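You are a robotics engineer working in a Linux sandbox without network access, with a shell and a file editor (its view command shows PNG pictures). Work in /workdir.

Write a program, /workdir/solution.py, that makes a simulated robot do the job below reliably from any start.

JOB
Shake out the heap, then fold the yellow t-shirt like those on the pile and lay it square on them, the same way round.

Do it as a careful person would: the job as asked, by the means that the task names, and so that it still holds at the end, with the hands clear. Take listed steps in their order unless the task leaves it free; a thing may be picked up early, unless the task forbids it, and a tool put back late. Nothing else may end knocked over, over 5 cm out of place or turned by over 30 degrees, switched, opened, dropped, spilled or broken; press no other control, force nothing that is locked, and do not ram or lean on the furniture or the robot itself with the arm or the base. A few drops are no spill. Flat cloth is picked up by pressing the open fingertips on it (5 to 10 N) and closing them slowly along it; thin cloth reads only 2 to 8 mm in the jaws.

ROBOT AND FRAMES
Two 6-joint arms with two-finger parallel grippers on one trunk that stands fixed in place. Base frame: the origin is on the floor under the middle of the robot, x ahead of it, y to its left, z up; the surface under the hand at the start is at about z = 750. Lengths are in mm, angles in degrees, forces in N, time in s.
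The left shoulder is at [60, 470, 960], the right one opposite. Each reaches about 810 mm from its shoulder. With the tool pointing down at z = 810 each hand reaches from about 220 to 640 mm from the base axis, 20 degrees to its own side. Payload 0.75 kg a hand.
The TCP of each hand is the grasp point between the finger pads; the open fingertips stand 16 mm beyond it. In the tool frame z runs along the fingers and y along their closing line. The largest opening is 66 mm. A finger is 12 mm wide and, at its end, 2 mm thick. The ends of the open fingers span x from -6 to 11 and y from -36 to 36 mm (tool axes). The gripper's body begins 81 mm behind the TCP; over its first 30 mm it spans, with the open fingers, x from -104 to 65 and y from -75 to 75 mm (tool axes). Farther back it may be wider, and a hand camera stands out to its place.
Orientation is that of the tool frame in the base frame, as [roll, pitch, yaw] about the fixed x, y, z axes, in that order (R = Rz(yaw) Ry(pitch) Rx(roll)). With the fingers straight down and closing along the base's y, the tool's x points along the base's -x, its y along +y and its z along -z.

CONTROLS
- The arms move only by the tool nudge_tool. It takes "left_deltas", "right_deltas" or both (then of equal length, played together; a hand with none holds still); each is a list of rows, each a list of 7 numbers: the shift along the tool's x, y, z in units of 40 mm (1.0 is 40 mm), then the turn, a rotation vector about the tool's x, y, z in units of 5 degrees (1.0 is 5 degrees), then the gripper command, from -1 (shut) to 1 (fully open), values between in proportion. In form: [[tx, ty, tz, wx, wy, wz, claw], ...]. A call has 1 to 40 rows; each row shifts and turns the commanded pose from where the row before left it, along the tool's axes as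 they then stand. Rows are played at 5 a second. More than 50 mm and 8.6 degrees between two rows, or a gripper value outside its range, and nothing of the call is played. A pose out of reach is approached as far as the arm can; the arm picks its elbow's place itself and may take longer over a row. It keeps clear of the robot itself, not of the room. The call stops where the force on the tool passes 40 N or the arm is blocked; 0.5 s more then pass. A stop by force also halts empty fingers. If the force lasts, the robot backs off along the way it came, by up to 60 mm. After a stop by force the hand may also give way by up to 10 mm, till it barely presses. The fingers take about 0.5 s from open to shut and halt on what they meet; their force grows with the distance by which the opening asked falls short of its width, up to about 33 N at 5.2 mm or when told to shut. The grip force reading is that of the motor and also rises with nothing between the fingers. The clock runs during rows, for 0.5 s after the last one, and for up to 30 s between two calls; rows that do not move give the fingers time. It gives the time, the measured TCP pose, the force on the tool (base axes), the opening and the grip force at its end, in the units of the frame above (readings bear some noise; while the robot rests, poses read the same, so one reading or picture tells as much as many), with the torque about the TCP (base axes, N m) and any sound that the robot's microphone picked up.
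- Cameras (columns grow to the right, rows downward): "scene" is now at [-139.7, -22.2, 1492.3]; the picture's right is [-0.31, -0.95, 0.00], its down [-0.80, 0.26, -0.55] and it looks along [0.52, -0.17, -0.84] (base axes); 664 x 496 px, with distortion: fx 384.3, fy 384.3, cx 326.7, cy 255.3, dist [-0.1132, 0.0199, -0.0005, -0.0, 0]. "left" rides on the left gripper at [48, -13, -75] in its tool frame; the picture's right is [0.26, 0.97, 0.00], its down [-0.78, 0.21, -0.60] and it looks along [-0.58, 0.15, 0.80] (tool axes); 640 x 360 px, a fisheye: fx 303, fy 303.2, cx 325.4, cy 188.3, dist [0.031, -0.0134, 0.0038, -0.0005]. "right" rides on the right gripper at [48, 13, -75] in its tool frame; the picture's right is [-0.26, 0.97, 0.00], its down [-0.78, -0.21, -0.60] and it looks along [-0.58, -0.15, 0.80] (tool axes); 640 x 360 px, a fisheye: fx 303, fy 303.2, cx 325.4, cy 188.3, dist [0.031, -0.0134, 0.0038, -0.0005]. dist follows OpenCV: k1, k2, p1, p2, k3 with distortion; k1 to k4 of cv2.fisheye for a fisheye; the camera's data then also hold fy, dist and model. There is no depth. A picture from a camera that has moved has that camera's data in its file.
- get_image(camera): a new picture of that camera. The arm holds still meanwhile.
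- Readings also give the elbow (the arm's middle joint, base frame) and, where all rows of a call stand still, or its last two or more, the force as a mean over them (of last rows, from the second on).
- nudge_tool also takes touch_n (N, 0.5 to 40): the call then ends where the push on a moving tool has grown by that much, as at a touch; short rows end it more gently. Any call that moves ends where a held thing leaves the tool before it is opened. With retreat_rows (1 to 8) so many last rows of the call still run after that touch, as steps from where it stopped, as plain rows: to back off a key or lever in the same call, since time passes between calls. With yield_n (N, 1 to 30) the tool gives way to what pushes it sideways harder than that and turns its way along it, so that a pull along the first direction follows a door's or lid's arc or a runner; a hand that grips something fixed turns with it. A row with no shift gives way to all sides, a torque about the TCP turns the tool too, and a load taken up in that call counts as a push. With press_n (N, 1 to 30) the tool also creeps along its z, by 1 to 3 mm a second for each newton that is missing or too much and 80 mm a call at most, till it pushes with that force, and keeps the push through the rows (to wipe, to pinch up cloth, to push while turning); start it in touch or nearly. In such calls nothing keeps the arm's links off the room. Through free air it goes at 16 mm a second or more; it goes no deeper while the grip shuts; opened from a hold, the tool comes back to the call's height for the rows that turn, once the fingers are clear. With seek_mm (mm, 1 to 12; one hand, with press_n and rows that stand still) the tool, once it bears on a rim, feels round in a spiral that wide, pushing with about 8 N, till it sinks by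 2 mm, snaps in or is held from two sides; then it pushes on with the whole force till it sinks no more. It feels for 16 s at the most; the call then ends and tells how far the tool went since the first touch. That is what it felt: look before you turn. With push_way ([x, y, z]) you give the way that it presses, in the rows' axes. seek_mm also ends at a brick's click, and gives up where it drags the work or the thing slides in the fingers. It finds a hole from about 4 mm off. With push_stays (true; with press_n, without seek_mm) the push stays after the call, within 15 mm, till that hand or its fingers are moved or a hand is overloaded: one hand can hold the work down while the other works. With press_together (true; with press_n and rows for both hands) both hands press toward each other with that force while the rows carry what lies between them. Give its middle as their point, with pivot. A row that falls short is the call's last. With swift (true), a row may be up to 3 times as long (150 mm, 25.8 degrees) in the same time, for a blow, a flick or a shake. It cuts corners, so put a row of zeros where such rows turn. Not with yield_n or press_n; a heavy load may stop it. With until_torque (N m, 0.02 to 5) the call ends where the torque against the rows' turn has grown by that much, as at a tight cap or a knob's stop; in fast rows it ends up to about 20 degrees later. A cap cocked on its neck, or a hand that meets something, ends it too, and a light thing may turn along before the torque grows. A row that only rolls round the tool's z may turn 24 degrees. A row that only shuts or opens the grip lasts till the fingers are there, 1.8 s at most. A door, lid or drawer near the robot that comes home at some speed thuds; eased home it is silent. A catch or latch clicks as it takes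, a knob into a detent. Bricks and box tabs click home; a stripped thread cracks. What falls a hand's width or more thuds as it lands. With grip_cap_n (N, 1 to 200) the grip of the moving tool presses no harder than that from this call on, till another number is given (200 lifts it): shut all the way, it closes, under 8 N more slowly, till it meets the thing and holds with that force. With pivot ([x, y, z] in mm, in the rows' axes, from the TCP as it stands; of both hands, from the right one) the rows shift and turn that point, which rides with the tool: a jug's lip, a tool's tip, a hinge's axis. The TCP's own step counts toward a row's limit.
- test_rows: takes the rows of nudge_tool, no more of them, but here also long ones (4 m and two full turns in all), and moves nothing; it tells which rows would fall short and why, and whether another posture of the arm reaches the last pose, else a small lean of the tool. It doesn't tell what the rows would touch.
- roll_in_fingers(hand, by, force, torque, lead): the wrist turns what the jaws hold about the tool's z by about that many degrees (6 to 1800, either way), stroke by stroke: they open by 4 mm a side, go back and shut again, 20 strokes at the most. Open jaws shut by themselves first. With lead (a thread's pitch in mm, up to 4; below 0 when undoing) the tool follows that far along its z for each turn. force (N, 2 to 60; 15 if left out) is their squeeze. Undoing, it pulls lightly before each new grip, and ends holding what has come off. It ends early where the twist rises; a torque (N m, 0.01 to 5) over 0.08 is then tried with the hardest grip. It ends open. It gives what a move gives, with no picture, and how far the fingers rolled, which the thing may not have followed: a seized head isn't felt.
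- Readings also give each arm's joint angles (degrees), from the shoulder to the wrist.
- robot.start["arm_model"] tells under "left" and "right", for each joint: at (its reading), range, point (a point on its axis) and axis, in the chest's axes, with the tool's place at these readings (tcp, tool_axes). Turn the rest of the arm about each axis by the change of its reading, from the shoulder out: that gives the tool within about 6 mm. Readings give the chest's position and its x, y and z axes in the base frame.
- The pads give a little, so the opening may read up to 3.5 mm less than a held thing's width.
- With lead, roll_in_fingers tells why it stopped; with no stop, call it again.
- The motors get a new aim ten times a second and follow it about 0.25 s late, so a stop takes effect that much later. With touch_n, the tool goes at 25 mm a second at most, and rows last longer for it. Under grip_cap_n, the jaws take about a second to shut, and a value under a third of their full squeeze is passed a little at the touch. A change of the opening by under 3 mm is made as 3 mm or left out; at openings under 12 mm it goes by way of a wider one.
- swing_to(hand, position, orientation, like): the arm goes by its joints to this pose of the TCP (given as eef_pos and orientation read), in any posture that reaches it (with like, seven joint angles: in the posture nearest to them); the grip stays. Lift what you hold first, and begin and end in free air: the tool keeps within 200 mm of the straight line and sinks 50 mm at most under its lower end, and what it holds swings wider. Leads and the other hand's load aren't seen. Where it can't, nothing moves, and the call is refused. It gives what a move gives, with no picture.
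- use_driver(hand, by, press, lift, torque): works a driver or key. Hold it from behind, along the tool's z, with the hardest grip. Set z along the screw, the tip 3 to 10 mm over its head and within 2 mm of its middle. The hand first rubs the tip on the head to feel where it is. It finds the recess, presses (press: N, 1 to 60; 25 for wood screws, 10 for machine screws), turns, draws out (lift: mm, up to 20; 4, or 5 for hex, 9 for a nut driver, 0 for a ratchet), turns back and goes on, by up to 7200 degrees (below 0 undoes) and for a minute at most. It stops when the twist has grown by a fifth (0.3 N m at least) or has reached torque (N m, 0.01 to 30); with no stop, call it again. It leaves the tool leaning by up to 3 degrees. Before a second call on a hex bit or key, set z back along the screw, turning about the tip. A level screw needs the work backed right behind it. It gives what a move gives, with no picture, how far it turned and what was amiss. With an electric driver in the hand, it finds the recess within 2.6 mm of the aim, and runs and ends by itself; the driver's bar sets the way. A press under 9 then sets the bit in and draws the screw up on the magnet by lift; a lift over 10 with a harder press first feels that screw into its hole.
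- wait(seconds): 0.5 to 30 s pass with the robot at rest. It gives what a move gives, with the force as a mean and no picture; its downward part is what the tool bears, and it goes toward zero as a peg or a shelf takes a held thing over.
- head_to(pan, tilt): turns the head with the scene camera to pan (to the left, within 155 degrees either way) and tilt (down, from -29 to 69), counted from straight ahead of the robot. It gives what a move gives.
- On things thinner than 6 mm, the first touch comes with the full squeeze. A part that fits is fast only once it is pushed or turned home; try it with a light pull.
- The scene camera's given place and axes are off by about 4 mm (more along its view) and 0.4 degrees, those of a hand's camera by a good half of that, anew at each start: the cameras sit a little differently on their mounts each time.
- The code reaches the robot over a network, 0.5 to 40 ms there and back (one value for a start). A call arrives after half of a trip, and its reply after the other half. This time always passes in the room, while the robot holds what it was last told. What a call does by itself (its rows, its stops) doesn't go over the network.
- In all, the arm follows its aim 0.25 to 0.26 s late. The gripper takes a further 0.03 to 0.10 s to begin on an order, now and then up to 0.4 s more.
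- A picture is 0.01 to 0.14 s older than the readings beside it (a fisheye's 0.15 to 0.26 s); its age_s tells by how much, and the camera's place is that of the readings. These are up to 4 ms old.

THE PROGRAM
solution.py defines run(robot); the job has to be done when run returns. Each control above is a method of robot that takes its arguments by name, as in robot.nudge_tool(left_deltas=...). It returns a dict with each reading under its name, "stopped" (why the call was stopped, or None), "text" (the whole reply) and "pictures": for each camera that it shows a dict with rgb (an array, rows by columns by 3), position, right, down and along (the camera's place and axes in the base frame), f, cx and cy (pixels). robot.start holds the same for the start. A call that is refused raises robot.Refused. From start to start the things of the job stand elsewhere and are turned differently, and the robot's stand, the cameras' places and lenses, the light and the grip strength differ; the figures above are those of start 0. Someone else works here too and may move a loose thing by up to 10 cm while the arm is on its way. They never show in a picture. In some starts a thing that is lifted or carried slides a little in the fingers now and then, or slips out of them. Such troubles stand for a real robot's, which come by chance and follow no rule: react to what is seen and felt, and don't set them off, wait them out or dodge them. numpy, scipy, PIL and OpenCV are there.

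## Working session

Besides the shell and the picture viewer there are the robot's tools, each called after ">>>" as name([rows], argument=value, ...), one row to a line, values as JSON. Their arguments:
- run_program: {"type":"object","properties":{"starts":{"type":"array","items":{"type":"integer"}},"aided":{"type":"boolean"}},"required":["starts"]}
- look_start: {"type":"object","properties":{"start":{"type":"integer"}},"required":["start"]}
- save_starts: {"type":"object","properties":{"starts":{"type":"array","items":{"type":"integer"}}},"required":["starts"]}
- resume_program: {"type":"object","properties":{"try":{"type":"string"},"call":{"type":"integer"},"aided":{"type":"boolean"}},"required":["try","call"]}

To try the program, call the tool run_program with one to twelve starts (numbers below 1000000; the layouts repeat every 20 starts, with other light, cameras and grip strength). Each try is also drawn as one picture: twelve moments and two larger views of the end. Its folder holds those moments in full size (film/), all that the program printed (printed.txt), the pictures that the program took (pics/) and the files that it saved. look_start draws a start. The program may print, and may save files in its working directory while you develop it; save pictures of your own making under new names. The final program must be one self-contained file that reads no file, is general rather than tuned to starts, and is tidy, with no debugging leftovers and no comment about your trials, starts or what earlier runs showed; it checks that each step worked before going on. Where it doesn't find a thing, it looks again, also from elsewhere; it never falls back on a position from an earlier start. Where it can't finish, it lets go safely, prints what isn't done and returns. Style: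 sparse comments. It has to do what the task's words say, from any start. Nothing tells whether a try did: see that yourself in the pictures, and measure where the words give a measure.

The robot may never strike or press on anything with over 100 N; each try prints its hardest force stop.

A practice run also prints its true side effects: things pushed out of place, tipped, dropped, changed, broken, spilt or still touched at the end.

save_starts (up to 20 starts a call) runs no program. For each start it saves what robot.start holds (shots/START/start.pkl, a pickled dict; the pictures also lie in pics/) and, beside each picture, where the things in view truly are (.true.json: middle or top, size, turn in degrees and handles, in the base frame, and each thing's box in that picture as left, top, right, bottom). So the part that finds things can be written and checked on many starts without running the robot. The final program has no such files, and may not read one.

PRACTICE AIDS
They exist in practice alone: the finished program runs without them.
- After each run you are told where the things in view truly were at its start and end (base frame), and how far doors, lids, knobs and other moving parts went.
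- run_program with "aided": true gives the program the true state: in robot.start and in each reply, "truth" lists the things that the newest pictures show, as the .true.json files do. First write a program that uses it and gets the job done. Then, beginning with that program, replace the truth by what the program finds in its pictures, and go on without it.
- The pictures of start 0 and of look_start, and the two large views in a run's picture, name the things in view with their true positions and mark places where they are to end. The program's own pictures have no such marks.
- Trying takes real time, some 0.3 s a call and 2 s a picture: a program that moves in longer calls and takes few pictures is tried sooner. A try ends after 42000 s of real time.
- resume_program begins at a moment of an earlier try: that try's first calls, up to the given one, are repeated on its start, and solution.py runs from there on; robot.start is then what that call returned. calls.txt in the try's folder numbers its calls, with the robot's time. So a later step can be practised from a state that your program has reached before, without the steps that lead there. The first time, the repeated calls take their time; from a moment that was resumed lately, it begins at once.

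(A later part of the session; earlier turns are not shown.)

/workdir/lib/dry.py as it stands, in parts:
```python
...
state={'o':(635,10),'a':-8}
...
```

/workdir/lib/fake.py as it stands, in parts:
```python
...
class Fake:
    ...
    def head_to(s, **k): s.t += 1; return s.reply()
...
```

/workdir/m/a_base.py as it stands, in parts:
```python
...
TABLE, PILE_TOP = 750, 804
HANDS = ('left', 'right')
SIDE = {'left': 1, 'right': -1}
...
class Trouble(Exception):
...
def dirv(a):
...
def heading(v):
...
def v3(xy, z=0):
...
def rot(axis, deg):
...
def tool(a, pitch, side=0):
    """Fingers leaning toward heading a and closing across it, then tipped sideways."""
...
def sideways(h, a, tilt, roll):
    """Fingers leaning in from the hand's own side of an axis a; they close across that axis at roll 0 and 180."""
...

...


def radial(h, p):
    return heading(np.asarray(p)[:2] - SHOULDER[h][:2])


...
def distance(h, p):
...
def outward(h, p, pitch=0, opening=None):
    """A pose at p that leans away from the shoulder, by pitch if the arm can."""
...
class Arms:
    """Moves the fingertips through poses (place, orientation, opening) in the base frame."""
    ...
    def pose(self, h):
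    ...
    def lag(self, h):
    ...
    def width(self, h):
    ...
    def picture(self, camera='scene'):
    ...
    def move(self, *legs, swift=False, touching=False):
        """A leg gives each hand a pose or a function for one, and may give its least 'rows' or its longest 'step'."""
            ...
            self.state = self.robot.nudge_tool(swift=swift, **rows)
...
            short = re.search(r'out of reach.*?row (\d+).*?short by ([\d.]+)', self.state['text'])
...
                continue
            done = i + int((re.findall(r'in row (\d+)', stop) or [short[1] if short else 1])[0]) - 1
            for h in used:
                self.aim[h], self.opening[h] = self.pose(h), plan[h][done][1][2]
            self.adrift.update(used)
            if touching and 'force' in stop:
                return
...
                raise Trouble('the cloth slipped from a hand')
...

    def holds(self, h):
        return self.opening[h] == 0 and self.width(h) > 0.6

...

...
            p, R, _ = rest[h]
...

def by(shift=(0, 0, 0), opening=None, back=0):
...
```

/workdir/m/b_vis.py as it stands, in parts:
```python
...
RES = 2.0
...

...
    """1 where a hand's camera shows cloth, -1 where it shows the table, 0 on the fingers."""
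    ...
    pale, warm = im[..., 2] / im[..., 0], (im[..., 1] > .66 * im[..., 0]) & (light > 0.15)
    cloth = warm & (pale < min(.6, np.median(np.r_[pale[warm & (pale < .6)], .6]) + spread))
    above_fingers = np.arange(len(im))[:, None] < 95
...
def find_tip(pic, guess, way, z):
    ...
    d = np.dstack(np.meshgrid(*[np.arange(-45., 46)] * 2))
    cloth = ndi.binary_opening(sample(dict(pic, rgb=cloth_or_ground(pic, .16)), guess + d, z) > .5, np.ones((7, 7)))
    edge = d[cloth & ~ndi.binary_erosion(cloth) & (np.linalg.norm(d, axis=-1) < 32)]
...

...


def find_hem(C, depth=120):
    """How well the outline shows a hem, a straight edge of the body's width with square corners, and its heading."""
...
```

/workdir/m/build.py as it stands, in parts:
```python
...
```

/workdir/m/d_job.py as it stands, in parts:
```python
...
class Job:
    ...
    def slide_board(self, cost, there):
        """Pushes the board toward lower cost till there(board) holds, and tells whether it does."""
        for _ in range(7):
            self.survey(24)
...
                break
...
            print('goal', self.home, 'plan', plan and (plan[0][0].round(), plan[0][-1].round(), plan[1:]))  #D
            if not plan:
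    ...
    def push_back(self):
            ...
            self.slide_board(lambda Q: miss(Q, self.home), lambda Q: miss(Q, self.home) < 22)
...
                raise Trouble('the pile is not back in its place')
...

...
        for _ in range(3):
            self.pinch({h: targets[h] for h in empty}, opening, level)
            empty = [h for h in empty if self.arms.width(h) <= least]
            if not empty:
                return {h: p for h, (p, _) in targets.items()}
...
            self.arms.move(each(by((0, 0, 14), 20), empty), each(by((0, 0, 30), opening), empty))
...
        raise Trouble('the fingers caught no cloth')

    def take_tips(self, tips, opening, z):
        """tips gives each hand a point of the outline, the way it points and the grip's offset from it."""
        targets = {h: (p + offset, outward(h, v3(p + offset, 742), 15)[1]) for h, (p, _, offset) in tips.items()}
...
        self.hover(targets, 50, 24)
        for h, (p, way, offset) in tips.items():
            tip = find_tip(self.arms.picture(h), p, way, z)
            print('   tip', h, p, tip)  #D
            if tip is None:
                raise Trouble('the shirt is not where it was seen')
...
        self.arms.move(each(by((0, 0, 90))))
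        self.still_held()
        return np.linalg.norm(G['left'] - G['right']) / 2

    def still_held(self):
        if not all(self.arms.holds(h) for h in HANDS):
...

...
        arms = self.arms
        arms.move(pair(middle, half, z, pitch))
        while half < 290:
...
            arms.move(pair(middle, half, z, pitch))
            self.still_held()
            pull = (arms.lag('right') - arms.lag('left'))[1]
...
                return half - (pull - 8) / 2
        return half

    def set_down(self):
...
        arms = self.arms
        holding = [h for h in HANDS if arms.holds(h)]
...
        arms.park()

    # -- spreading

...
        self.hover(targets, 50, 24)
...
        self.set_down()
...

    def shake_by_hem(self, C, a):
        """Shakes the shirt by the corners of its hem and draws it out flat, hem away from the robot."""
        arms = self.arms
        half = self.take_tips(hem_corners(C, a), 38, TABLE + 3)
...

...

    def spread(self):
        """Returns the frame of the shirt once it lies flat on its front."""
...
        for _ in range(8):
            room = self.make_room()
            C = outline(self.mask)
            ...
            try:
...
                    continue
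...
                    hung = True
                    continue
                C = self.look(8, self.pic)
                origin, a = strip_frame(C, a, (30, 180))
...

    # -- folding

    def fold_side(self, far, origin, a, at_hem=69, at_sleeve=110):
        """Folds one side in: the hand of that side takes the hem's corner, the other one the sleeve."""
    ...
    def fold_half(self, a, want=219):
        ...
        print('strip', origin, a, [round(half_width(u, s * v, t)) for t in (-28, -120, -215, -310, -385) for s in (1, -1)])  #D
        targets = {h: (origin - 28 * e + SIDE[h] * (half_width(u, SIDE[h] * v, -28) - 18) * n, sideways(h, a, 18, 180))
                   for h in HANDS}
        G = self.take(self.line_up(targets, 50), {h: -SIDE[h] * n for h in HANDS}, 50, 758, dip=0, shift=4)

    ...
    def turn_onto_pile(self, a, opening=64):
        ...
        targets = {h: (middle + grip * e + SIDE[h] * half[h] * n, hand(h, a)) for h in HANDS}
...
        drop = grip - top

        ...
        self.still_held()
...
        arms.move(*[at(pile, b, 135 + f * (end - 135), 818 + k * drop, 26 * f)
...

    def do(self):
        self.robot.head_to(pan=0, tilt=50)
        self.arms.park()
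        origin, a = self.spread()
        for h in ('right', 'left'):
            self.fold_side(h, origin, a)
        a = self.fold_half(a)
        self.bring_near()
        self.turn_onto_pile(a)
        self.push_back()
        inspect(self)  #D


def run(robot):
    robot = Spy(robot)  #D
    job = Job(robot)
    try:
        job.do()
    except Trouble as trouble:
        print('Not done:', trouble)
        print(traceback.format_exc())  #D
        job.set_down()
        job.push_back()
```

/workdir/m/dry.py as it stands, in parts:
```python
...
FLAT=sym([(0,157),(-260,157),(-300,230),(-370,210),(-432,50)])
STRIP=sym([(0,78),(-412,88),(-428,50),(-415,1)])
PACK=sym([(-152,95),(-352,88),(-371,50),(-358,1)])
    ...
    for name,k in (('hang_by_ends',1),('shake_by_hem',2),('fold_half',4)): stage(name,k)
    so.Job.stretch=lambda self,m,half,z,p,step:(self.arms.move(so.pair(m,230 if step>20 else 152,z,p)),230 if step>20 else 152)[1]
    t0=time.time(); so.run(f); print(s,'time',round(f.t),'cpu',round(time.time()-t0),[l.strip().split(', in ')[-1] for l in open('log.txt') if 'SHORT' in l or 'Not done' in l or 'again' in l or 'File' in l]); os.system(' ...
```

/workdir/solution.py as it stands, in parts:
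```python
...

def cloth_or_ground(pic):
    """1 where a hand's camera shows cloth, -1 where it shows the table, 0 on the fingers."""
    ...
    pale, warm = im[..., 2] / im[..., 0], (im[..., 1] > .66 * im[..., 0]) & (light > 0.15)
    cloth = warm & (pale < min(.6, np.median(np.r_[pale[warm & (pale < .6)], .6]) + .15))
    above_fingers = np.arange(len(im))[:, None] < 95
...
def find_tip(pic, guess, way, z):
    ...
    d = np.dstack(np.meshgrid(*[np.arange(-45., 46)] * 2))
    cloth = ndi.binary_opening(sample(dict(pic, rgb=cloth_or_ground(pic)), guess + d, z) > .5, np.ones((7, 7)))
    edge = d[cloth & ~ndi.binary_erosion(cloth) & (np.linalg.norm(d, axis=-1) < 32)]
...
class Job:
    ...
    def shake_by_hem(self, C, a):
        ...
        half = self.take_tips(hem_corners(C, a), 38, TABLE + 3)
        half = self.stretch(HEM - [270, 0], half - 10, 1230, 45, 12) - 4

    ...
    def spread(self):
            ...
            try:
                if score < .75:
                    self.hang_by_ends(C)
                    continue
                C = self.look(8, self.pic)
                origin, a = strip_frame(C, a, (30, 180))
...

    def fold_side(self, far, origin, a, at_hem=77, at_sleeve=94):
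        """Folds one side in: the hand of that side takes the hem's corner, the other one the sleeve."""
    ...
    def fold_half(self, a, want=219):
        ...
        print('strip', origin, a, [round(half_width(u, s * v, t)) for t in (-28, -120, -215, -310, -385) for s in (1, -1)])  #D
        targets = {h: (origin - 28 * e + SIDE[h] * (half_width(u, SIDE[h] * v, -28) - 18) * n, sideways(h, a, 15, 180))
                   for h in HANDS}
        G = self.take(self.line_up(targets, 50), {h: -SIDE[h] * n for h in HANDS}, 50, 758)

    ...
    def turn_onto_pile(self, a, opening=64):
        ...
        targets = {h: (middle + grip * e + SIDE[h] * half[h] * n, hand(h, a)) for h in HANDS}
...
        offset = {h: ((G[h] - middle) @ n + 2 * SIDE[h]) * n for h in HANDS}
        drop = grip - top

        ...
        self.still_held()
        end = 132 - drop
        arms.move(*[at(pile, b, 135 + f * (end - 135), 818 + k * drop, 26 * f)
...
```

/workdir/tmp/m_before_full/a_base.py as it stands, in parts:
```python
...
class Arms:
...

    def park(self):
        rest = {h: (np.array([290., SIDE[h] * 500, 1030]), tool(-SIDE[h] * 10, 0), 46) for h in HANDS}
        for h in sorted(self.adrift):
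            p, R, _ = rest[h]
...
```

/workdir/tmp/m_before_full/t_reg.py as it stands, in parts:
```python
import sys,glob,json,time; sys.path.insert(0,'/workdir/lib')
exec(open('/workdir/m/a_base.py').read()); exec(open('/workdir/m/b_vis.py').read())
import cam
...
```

```bash
cd /workdir; python3 - <<'E'
def sub(s,a,b):
    assert a in s, a
    return s.replace(a,b)
s=open('m/a_base.py').read()
old=s[s.index("            stop = self.state['stopped'] or"):s.index("    def holds")]
new='''            stop = self.state['stopped'] or ''
            short = re.search(r'out of reach.*?row (\\d+).*?short by ([\\d.]+)', self.state['text'])
            if not stop and not short:
                continue
            done = i + int((re.findall(r'in row (\\d+)', stop) or [short[1] if short else 1])[0]) - 1
            for h in used:
                self.aim[h], self.opening[h] = self.pose(h), plan[h][done][1][2]
            self.adrift.update(used)
            if touching and 'force' in stop:
                return
            if any(self.opening[h] == 0 and not self.holds(h) for h in holding):
                raise Trouble('the cloth slipped from a hand')
            if stop and 'left the tool' not in stop or short and float(short[2]) > 45:
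                raise Trouble(stop or 'a move fell short')
            rest = [{h: plan[h][k][1] for h in used} for k in range(done + bool(short), len(plan[used[0]]))]
            return rest and self.move(*rest, swift=swift, touching=touching)

'''
s=s.replace(old,new)
s=sub(s,'''def radial(h, p):''','''def dipped(R, inward, deg):
    """R tipped so that its outer fingertip sinks and the inner one rises."""
    axis = np.cross(R[:, 1] * np.sign(R[:2, 1] @ inward), [0, 0, 1])
    return rot(axis / np.linalg.norm(axis), deg) @ R


def radial(h, p):''')
open('m/a_base.py','w').write(s)

s=open('m/b_vis.py').read()
s=sub(s,"def cloth_or_ground(pic):","def cloth_or_ground(pic, spread=1.):")
s=sub(s,".6]) + .15))",".6]) + spread))")
s=sub(s,"sample(dict(pic, rgb=cloth_or_ground(pic)), guess + d, z)","sample(dict(pic, rgb=cloth_or_ground(pic, .16)), guess + d, z)")
s=sub(s,'''def find_hem(''','''def third_corner(C):
    """The point that lies farthest from the line between the far ends, and the end that is farther from it."""
    ends = [p for p, _, _ in far_ends(C).values()]
    corner = C[abs(local(C, ends[0], heading(ends[1] - ends[0]))[1]).argmax()]
    both = sorted((corner, max(ends, key=lambda p: np.linalg.norm(p - corner))), key=lambda p: -p[1])
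    ways = [dirv(heading(p - C[np.linalg.norm(C - p, axis=1) < 60].mean(0))) for p in both]
    return {h: (p, way, -12 * way) for h, p, way in zip(HANDS, both, ways)}


def find_hem(''')
open('m/b_vis.py','w').write(s)

s=open('m/d_job.py').read()
s=sub(s,'''            room = clearance(self.mask), clearance(1 - table_mask(self.pic))
            plan = not there(self.board) and plan_stroke(self.board, cost, *room)
''','''            if there(self.board):
                break
            on_table = clearance(1 - table_mask(self.pic))
            plan = (plan_stroke(self.board, cost, clearance(self.mask), on_table)
                    or plan_stroke(self.board, cost, clearance(ndi.binary_erosion(self.mask, iterations=9)), on_table))
''')
s=sub(s,'''            if miss(self.board, self.home) > 44:''','''            off = self.board - self.home
            if np.linalg.norm(off[:2]) > 45 or abs(off[2]) > 27:''')
old=s[s.index("    def take(self"):s.index("    def still_held")]
new='''    def take(self, targets, inward, opening, level=750, dip=2, shift=8, least=.6):
        """Pinches edges with both hands; one that caught too little tries again. Returns where they took hold."""
        targets, empty = {h: (p, dipped(R, inward[h], dip)) for h, (p, R) in targets.items()}, HANDS
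        for _ in range(3):
            self.pinch({h: targets[h] for h in empty}, opening, level)
            empty = [h for h in empty if self.arms.width(h) <= least]
            if not empty:
                return {h: p for h, (p, _) in targets.items()}
            print('   RETRY', empty)  #D
            self.arms.move(each(by((0, 0, 14), 20), empty), each(by((0, 0, 30), opening), empty))
            for h in empty:
                targets[h] = targets[h][0] + shift * inward[h], dipped(targets[h][1], inward[h], 4)
        raise Trouble('the fingers caught no cloth')

    def take_tips(self, tips, opening, z):
        """tips gives each hand a point of the outline, the way it points and the grip's offset from it."""
        targets = {h: (p + offset, outward(h, v3(p + offset, 742), 15)[1]) for h, (p, _, offset) in tips.items()}
        inward = {h: offset / np.linalg.norm(offset) for h, (_, _, offset) in tips.items()}
        self.hover(targets, 50, 24)
        for h, (p, way, offset) in tips.items():
            tip = find_tip(self.arms.picture(h), p, way, z)
            print('   tip', h, p, tip)  #D
            if tip is None:
                raise Trouble('the shirt is not where it was seen')
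            to_board = (abs(np.array(local(p + offset, self.board[:2], self.board[2]))) - BOARD).max()
            targets[h] = tip + offset + np.clip(25 - to_board, 0, 16) * inward[h], targets[h][1]
        G = self.take(targets, inward, opening, dip=3)
        self.arms.move(each(by((0, 0, 90))))
        self.still_held()
        return np.linalg.norm(G['left'] - G['right']) / 2

'''
s=s.replace(old,new)
old=s[s.index("    def stretch(self"):s.index("    def shake_by_hem")]
new='''    def stretch(self, middle, half, z, pitch, span):
        """Moves the hands apart, more slowly near the expected span, till the cloth holds them back."""
        arms = self.arms
        arms.move(pair(middle, half, z, pitch))
        while half < 290:
            half += np.clip(span / 2 - half, 11, 30)
            arms.move(pair(middle, half, z, pitch))
            self.still_held()
            pull = (arms.lag('right') - arms.lag('left'))[1]
            if pull > 15:
                return half - (pull - 8) / 2
        return half

    def set_down(self):
        """Lays down whatever the hands hold, drawn out toward the holding hand's side, and clears them."""
        arms = self.arms
        holding = [h for h in HANDS if arms.holds(h)]
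        lifted = any(arms.aim[h][0][2] > 870 for h in holding)
        if lifted and len(holding) == 1:
            h = holding[0]
            arms.move({other(h): by((0, 0, 30), 46)})
            arms.park([other(h)])
            arms.move({h: outward(h, (430, 65 - SIDE[h] * 110, 1200), 55)}, {}, {},
                      {h: outward(h, (430, 65 + SIDE[h] * 200, 800), 10)})
        elif lifted:
            arms.move({h: outward(h, v3(arms.aim[h][0], 820), 10) for h in HANDS})
        arms.move(each(by((0, 0, 8), 30)), each(by((0, 0, 70), back=30)))
        arms.park()

    # -- spreading

    def draw_in(self, C):
        """Drags cloth that lies too far to one side toward the middle."""
        h = HANDS[int(C[:, 1].mean() < 65)]
        p = C[(SIDE[h] * C[:, 1] + .3 * distance(h, C) * (distance(h, C) < 680) - 1e3 * (C[:, 0] < 270)).argmin()]
        inward = dirv(heading(C[np.linalg.norm(C - p, axis=1) < 60].mean(0) - p))
        targets = {h: (p + 16 * inward, outward(h, v3(p, 742), 15)[1])}
        self.hover(targets, 50, 24)
        self.take(targets, {h: inward}, 44)
        self.arms.move({h: by((0, 0, 140))})
        self.set_down()

    def hang_by_ends(self, tips):
        """Stretches the cloth between two ends and lays it down with the lower edge away from the robot."""
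        arms, y = self.arms, HEM[1] + 65
        half = self.take_tips(tips, 36, TABLE + 8)
        half = self.stretch((480, y), min(half + 40, 200), 1200, 55, 450)
        arms.move(pair((620, y), half, 1100, 55), pair((290, y), half, 790, 0))
        self.still_held()
        arms.move(each(by(opening=40)), each(by((0, 0, 25), back=50)), each(by((0, 0, 45))))
        arms.park()

'''
s=s.replace(old,new)
s=sub(s,"targets, empty = {h: (p, dipped(R, inward[h], dip)) for h, (p, R) in targets.items()}, HANDS","targets, empty = {h: (p, dipped(R, inward[h], dip)) for h, (p, R) in targets.items()}, list(targets)")
s=sub(s,"half - 10, 1230, 45, 12) - 4","min(half - 10, 132), 1230, 45, 280) - 4")
s=sub(s,"        for _ in range(7):\n            room = self.make_room()","        hung = False\n        for _ in range(8):\n            room = self.make_room()")
s=sub(s,'''                if score < .75:
                    self.hang_by_ends(C)
                    continue
''','''                tips = hem_corners(C, a) if score > .75 else third_corner(C) if hung else far_ends(C)
                if any(distance(h, p) > 735 for h, (p, _, _) in tips.items()):
                    tips, score = far_ends(C), 0
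                hung = False
                if any(distance(h, p) > 735 for h, (p, _, _) in tips.items()):
                    self.draw_in(C)
                    continue
                if score <= .75:
                    self.hang_by_ends(tips)
                    hung = True
                    continue
''')
s=sub(s,"at_hem=77, at_sleeve=94","at_hem=69, at_sleeve=110")
s=sub(s,"sideways(h, a, 15, 180))","sideways(h, a, 18, 180))")
s=sub(s,"{h: -SIDE[h] * n for h in HANDS}, 50, 758)","{h: -SIDE[h] * n for h in HANDS}, 50, 758, dip=0, shift=4)")
s=sub(s,'''        G = self.take(self.line_up(targets, opening), each(.7 * e), opening, 760, 4.8)
        offset = {h: ((G[h] - middle) @ n + 2 * SIDE[h]) * n for h in HANDS}
''','''        targets = self.line_up(targets, opening)
        self.take(targets, each(-e), opening, 757, dip=4, shift=-5, least=4.8)
        offset = {h: targets[h][0] - middle - grip * e + 2 * SIDE[h] * n for h in HANDS}
''')
s=sub(s,"end = 132 - drop","end = 137 - drop")
s=sub(s,'''        job.set_down()
''','''        job.set_down()
        job.push_back()
''')
open('m/d_job.py','w').write(s)
s=open('m/a_base.py').read()
s=sub(s,'''    def park(self):
        rest = {h: (np.array([290., SIDE[h] * 500, 1030]), tool(-SIDE[h] * 10, 0), 46) for h in HANDS}
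        for h in sorted(self.adrift):''','''    def park(self, hands=HANDS):
        rest = {h: (np.array([290., SIDE[h] * 500, 1030]), tool(-SIDE[h] * 10, 0), 46) for h in hands}
        for h in sorted(self.adrift & set(hands)):''')
open('m/a_base.py','w').write(s)
E
cat m/fake.py; grep -n "stop" runs/025_*/log.txt | grep -v "stop None" | grep "^runs[^ ]*#" | sed 's/.*log.txt//' | awk '{print $3, $10,$11,$12,$13,$14,$15,$16,$17,$18,$19,$20,$21,$22}' | sort | uniq -c | sort -rn | head -20
```

```text
import pickle, json, sys, numpy as np
sys.path.insert(0,'/workdir/lib')
import ik, fake as f0
from scipy.spatial.transform import Rotation as Rot
class Fake(f0.Fake):
    def swing_to(s, hand, position, orientation, like=None):
        s.p[hand]=np.array(position); s.R[hand]=Rot.from_euler('xyz',orientation,degrees=True).as_matrix()
        s.q[hand]=ik.ik(hand,np.array(like)[ik.J],s.p[hand],s.R[hand])[0]; s.t+=2
        return s.reply()
    def reply(s):
        r=f0.Fake.reply(s)
        for h in s.q: r[h+'_contact_force']=[0,0,max(0,3*(757-(s.p[h]+16*s.R[h][:,2])[2]))]
        return r
    def nudge_tool(s, **k):
        r=f0.Fake.nudge_tool(s, **k)
        for h in s.q:
            if s.q[h][4]<8 or abs(s.q[h][3])>140: s.w(h+' wrist',1,np.round(s.q[h]).tolist())
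        if s.warn:
            f=sys._getframe(1); t=[]
            while f: t.append(f'{f.f_code.co_name}:{f.f_lineno}'); f=f.f_back
            w={k:v for k,v in s.warn.items() if 'low' not in k or 'pinch' not in str(t)}; s.warn={}
            if w: print('   ',[x for x in t if not x.startswith(('move','call','nudge'))][:3],w)
        return r
      1 stretch<shake_by_hem<spread stopped in row 6 (right hand): the held thing left the tool; the
      1 stretch<hang_by_ends<spread stopped in row 1 (right hand): the held thing left the tool; the
      1 set_down<spread<do stopped in row 1 (right hand): the held thing left the tool; the
      1 pinch<take<turn_onto_pile stopped in row 3 (left hand): the held thing left the tool; the
      1 pinch<take<turn_onto_pile stopped in row 1 (left hand): the held thing left the tool; the
      1 pinch<take<fold_half stopped in row 2 (left hand): the force on the tool passed its
```

```bash
cd /workdir; python3 - <<'E'
def sub(s,a,b):
    assert a in s, a
    return s.replace(a,b)
s=open('m/d_job.py').read()
old=s[s.index("    def draw_in"):s.index("    def hang_by_ends")]
new='''    def draw_in(self, tips):
        """Brings cloth that lies too far to one side to the middle with the hand of that side."""
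        h = min(HANDS, key=lambda h: distance(h, tips[h][0]))
        self.take_tips({h: tips[h]}, 36, TABLE + 8)
        self.arms.move({h: by((0, 0, 60))})
        self.set_down()

'''
s=s.replace(old,new)
s=sub(s,'''        G = self.take(targets, inward, opening, dip=3)
        self.arms.move(each(by((0, 0, 90))))
        self.still_held()
        return np.linalg.norm(G['left'] - G['right']) / 2

    def still_held(self):
        if not all(self.arms.holds(h) for h in HANDS):''','''        self.take(targets, inward, opening, dip=3)
        self.arms.move(each(by((0, 0, 90)), tips))
        self.still_held(tips)

    def still_held(self, hands=HANDS):
        if not all(self.arms.holds(h) for h in hands):''')
old=s[s.index("    def stretch(self"):s.index("        while half < 290")]
s=s.replace(old,'''    def stretch(self, middle, z, pitch, slack, span):
        """Lifts the cloth and moves the hands apart, more slowly near the expected span, till it holds them back."""
        arms = self.arms
        half = min(np.linalg.norm(arms.aim['left'][0] - arms.aim['right'][0]) / 2 + slack, span / 2 - 10)
        arms.move(pair(middle, half, z, pitch))
''')
s=sub(s,'''        half = self.take_tips(tips, 36, TABLE + 8)
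        half = self.stretch((480, y), min(half + 40, 200), 1200, 55, 450)''','''        self.take_tips(tips, 36, TABLE + 8)
        half = self.stretch((480, y), 1200, 55, 20, 440)''')
s=sub(s,'''    def shake_by_hem(self, C, a):''','''    def shake_by_hem(self, tips):''')
s=sub(s,'''        half = self.take_tips(hem_corners(C, a), 38, TABLE + 3)
        half = self.stretch(HEM - [270, 0], min(half - 10, 132), 1230, 45, 280) - 4''','''        self.take_tips(tips, 38, TABLE + 3)
        half = self.stretch(HEM - [270, 0], 1230, 45, -10, 284) - 4''')
old=s[s.index("    def spread(self)"):s.index("    # -- folding")]
new='''    def flat_frame(self, a):
        """The frame of the shirt if it lies spread out in its place, else None."""
        C = self.look(8, self.pic)
        origin, a = strip_frame(C, a, (30, 180))
        full = local(C, origin, a)[0].min() < -400 and self.mask.sum() * RES ** 2 > 124000
        return (origin, a) if full and abs(a) < 10 and np.linalg.norm(origin - HEM) < 40 else None

    def spread(self):
        """Returns the frame of the shirt once it lies flat on its front."""
        def within_reach(tips):
            return all(distance(h, p) < 735 for h, (p, _, _) in tips.items())
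        hung = False
        for _ in range(9):
            self.make_room()
            C = outline(self.mask)
            score, a = find_hem(C)
            print('hem', score * 100, a, 'area', self.mask.sum() * RES ** 2 / 1000)  #D
            frame = score > .75 and self.flat_frame(a)
            if frame:
                return frame
            again, hung = hung, False
            try:
                if score > .75 and within_reach(hem_corners(outline(self.mask), a)):
                    self.shake_by_hem(hem_corners(outline(self.mask), a))
                elif again and within_reach(third_corner(C)):
                    self.hang_by_ends(third_corner(C))
                elif within_reach(far_ends(C)):
                    self.hang_by_ends(far_ends(C))
                    hung = True
                else:
                    self.draw_in(far_ends(C))
            except Trouble as trouble:
                print('Trying again:', trouble)
                print(traceback.format_exc())  #D
                self.set_down()
        raise Trouble('the shirt would not lie flat')

'''
s=s.replace(old,new)
old=s[s.index("    def do(self)"):]
new='''    def do(self):
        self.robot.head_to(pan=0, tilt=50)
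        self.arms.park()
        origin, a = self.spread()
        for h in ('right', 'left'):
            self.fold_side(h, origin, a)
        a = self.fold_half(a)
        self.bring_near()
        self.turn_onto_pile(a)


def run(robot):
    robot = Spy(robot)  #D
    job = Job(robot)
    for step in (job.do, job.push_back):
        try:
            step()
        except (Trouble, robot.Refused) as trouble:
            print('Not done:', trouble)
            print(traceback.format_exc())  #D
            job.set_down()
    job.laid and inspect(job)  #D
'''
s=s.replace(old,new)
open('m/d_job.py','w').write(s)
s=open('m/dry.py').read()
s=sub(s,"so.Job.stretch=lambda self,m,half,z,p,step:(self.arms.move(so.pair(m,230 if step>20 else 152,z,p)),230 if step>20 else 152)[1]","so.Job.stretch=lambda self,m,z,p,slack,span:(self.arms.move(so.pair(m,230 if span>300 else 152,z,p)),230 if span>300 else 152)[1]; so.table_mask=lambda p:((so.GRID[...,1]>-620)&(so.GRID[...,0]<900)).astype(np.uint8); so.Arms.width=lambda s,h:max(s.state[h+'_gripper_width'],7)")
s=sub(s,"STRIP=sym([(0,78),(-412,88),(-428,50),(-415,1)])","STRIP=sym([(0,69),(-412,92),(-428,50),(-415,1)])")
open('m/dry.py','w').write(s)
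E
python3 m/build.py dev; python3 m/dry.py 0 2 3 6 12 15 18| grep -v platform
```

```text
    ['fold_half:969', 'g:31', 'do:1016'] {'hands': (-39, 2)}
    ['fold_half:970', 'g:31', 'do:1016'] {'hands': (-39, 1)}
   stroke 4 right 14 [ 400. -417.   -9.] -> [ 385. -266.] 22 left 754
   stroke 4 right 14 [ 385. -266.   22.] -> [ 392. -411.] -10 left 966
0 time 126 cpu 1 []
   stroke 0 right 14 [ 427. -331.  -31.] -> [ 375. -432.] 0 left 948
    ['fold_half:969', 'g:31', 'do:1016'] {'hands': (-41, 2)}
   stroke 4 right 14 [ 375. -432.   -0.] -> [ 381. -211.] 1 left 762
    ['turn_onto_pile:1003', 'do:1018', 'run:1026'] {'right jump': (36, (9, [332, -292, 847], [26, -2, 148, 80, 12, -146]))}
   stroke 4 right 0 [ 381. -211.    1.] -> [ 372. -295.] -22 left 887
   stroke 4 right 0 [ 372. -295.  -22.] -> [ 422. -337.] -29 left 966
2 time 142 cpu 2 []
    ['fold_half:970', 'g:31', 'do:1016'] {'hands': (-40, 0)}
   stroke 4 right 14 [ 419. -434.   29.] -> [ 358. -279.] 14 left 771
   stroke 4 right 14 [ 358. -279.   14.] -> [ 420. -431.] 28 left 903
3 time 124 cpu 1 []
   stroke 0 right 14 [ 497. -311.  -27.] -> [ 484. -331.] -16 left 965
    ['fold_half:969', 'g:31', 'do:1016'] {'hands': (-38, 2)}
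    ['fold_half:970', 'g:31', 'do:1016'] {'hands': (-38, 1)}
   stroke 4 right 0 [ 484. -331.  -16.] -> [ 381. -313.] -11 left 879
   stroke 4 right 14 [ 381. -313.  -11.] -> [ 371. -231.] 5 left 764
   stroke 4 right 14 [ 371. -231.    5.] -> [ 371. -290.] -7 left 842
   stroke 4 right 14 [ 371. -290.   -7.] -> [ 373. -262.] -11 left 831
   stroke 4 right 0 [ 373. -262.  -11.] -> [ 493. -311.] -27 left 979
6 time 153 cpu 3 []
   stroke 0 right 14 [ 418. -234.   27.] -> [ 457. -316.] 10 left 869
    ['fold_half:970', 'g:31', 'do:1016'] {'hands': (-41, 1)}
   stroke 4 right 14 [ 457. -316.   10.] -> [ 441. -242.] 19 left 775
   stroke 4 right 0 [ 441. -242.   19.] -> [ 418. -250.] 18 left 771
12 time 131 cpu 2 []
   stroke 0 right 14 [ 484. -300.   30.] -> [ 501. -341.] 24 left 877
    ['fold_half:969', 'g:31', 'do:1016'] {'hands': (-37, 2)}
    ['fold_half:970', 'g:31', 'do:1016'] {'hands': (-37, 0)}
   stroke 4 right 14 [ 501. -341.   24.] -> [ 456. -244.] 24 left 772
   stroke 4 right 14 [ 456. -244.   24.] -> [ 488. -288.] 28 left 816
15 time 132 cpu 2 []
    ['fold_half:970', 'g:31', 'do:1016'] {'hands': (-43, 1)}
   stroke 4 right 14 [ 503. -329.  -17.] -> [ 493. -448.] 12 left 991
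   stroke 4 right 14 [ 493. -448.   12.] -> [ 424. -236.] 22 left 751
   stroke 4 right 14 [ 424. -236.   22.] -> [ 448. -339.] 2 left 904
   stroke 4 right 14 [ 448. -339.    2.] -> [ 506. -344.] -13 left 980
18 time 142 cpu 3 []
```

```bash
cd /workdir; grep -n "hands" -B8 -A3 lib/fake.py | head -50; sed -n '/^strip/,/^board/p' runs/025_start3/log.txt | grep -v "^    T" | tail -22 | cut -c1-140; python3 m/pic.py 4 480 '025_3,9,19,15:look<fold_half:-1@180,480,120,345'
```

```text
34-                assert np.linalg.norm(r[:3]) * 40 <= 50 * f and np.linalg.norm(r[3:6]) * 5 <= 8.6 * f and abs(r[6]) <= 1, r
35-                s.p[h] = s.p[h] + s.R[h] @ r[:3] * 40; s.R[h] = s.R[h] @ Rot.from_rotvec(np.radians(r[3:6] * 5)).as_matrix(); s.g[h] = r[6]
36-                q, e, pt = ik.ik(h, s.q[h], s.p[h], s.R[h]); at = (i, np.round(s.p[h]).astype(int).tolist(), np.round(q).astype(int).tolist())
37-                if e > 4: s.w(h + ' short', e, at)
38-                if np.abs(q - s.q[h]).max() > 35 * f: s.w(h + ' jump', np.abs(q - s.q[h]).max(), at)
39-                s.q[h] = q
40-            box = {h: s.p[h] + BODY @ s.R[h].T for h in SH}
41-            dd = np.linalg.norm(box['left'][:, None] - box['right'][None], axis=2).min()
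42:            if dd < 45: s.w('hands', -dd, i)
43-            for h in D:
44-                B = box[h]
45-                if B[:, 2].min() < 762: s.w(h + ' low', 762 - B[:, 2].min(), i)
#83 nudge_tool fold_half<do dt 58 10:51 clock 99.5 stop None
    l [628, 71, 918] lag [-5, -7, -7] F [-12, 3, -1] w 3.3 q [50, 64, -48]
    r [636, -27, 907] lag [-5, 3, -18] F [-3, -1, -4] w 3.3 q [44, 52, -66]
#84 get_image look<fold_half<do.s dt 1 10:51 clock None stop None
#85 nudge_tool fold_half<do dt 54 10:52 clock 102.5 stop None
    l [357, 50, 789] lag [4, -5, 6] F [2, -1, 3] w 3.3 q [64, 25, -149]
    r [367, -52, 786] lag [7, 2, 3] F [0, -1, 3] w 3.3 q [58, 33, -152]
#86 get_image look<fold_half<do.s dt 2 10:52 clock None stop None
top -361.1 length 238.3
#87 nudge_tool fold_half<do dt 31 10:53 clock 103.6 stop None
    l [333, 50, 779] lag [2, -3, -4] F [5, -5, -3] w 3.3 q [68, 22, -152]
    r [341, -55, 776] lag [3, 0, -7] F [6, 5, -5] w 3.3 q [60, 31, -154]
#88 get_image look<fold_half<do.s dt 2 10:53 clock None stop None
top -361.1 length 219.3
#89 nudge_tool fold_half<do dt 39 10:53 clock 105.7 stop None
    l [326, 112, 871] lag [1, -1, -5] F [6, -4, -4] w 22.6 q [50, 32, -138]
    r [342, -112, 870] lag [-1, 3, -7] F [6, 5, -3] w 22.2 q [49, 40, -146]
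#90 nudge_tool park<fold_half<do dt 3 10:53 clock 107.4 stop None
    l [289, 498, 1023] lag [-1, -2, -7] F [-4, 0, -4] w 46.6 q [1, 86, -19]
    r [289, -493, 1021] lag [-1, 7, -9] F [-5, 1, -3] w 45.9 q [1, 86, -18]
#91 get_image survey<slide_board<do.s dt 1 10:53 clock None stop None
board [ 425. -430.   29.] true [ 419. -434.   29.]
```

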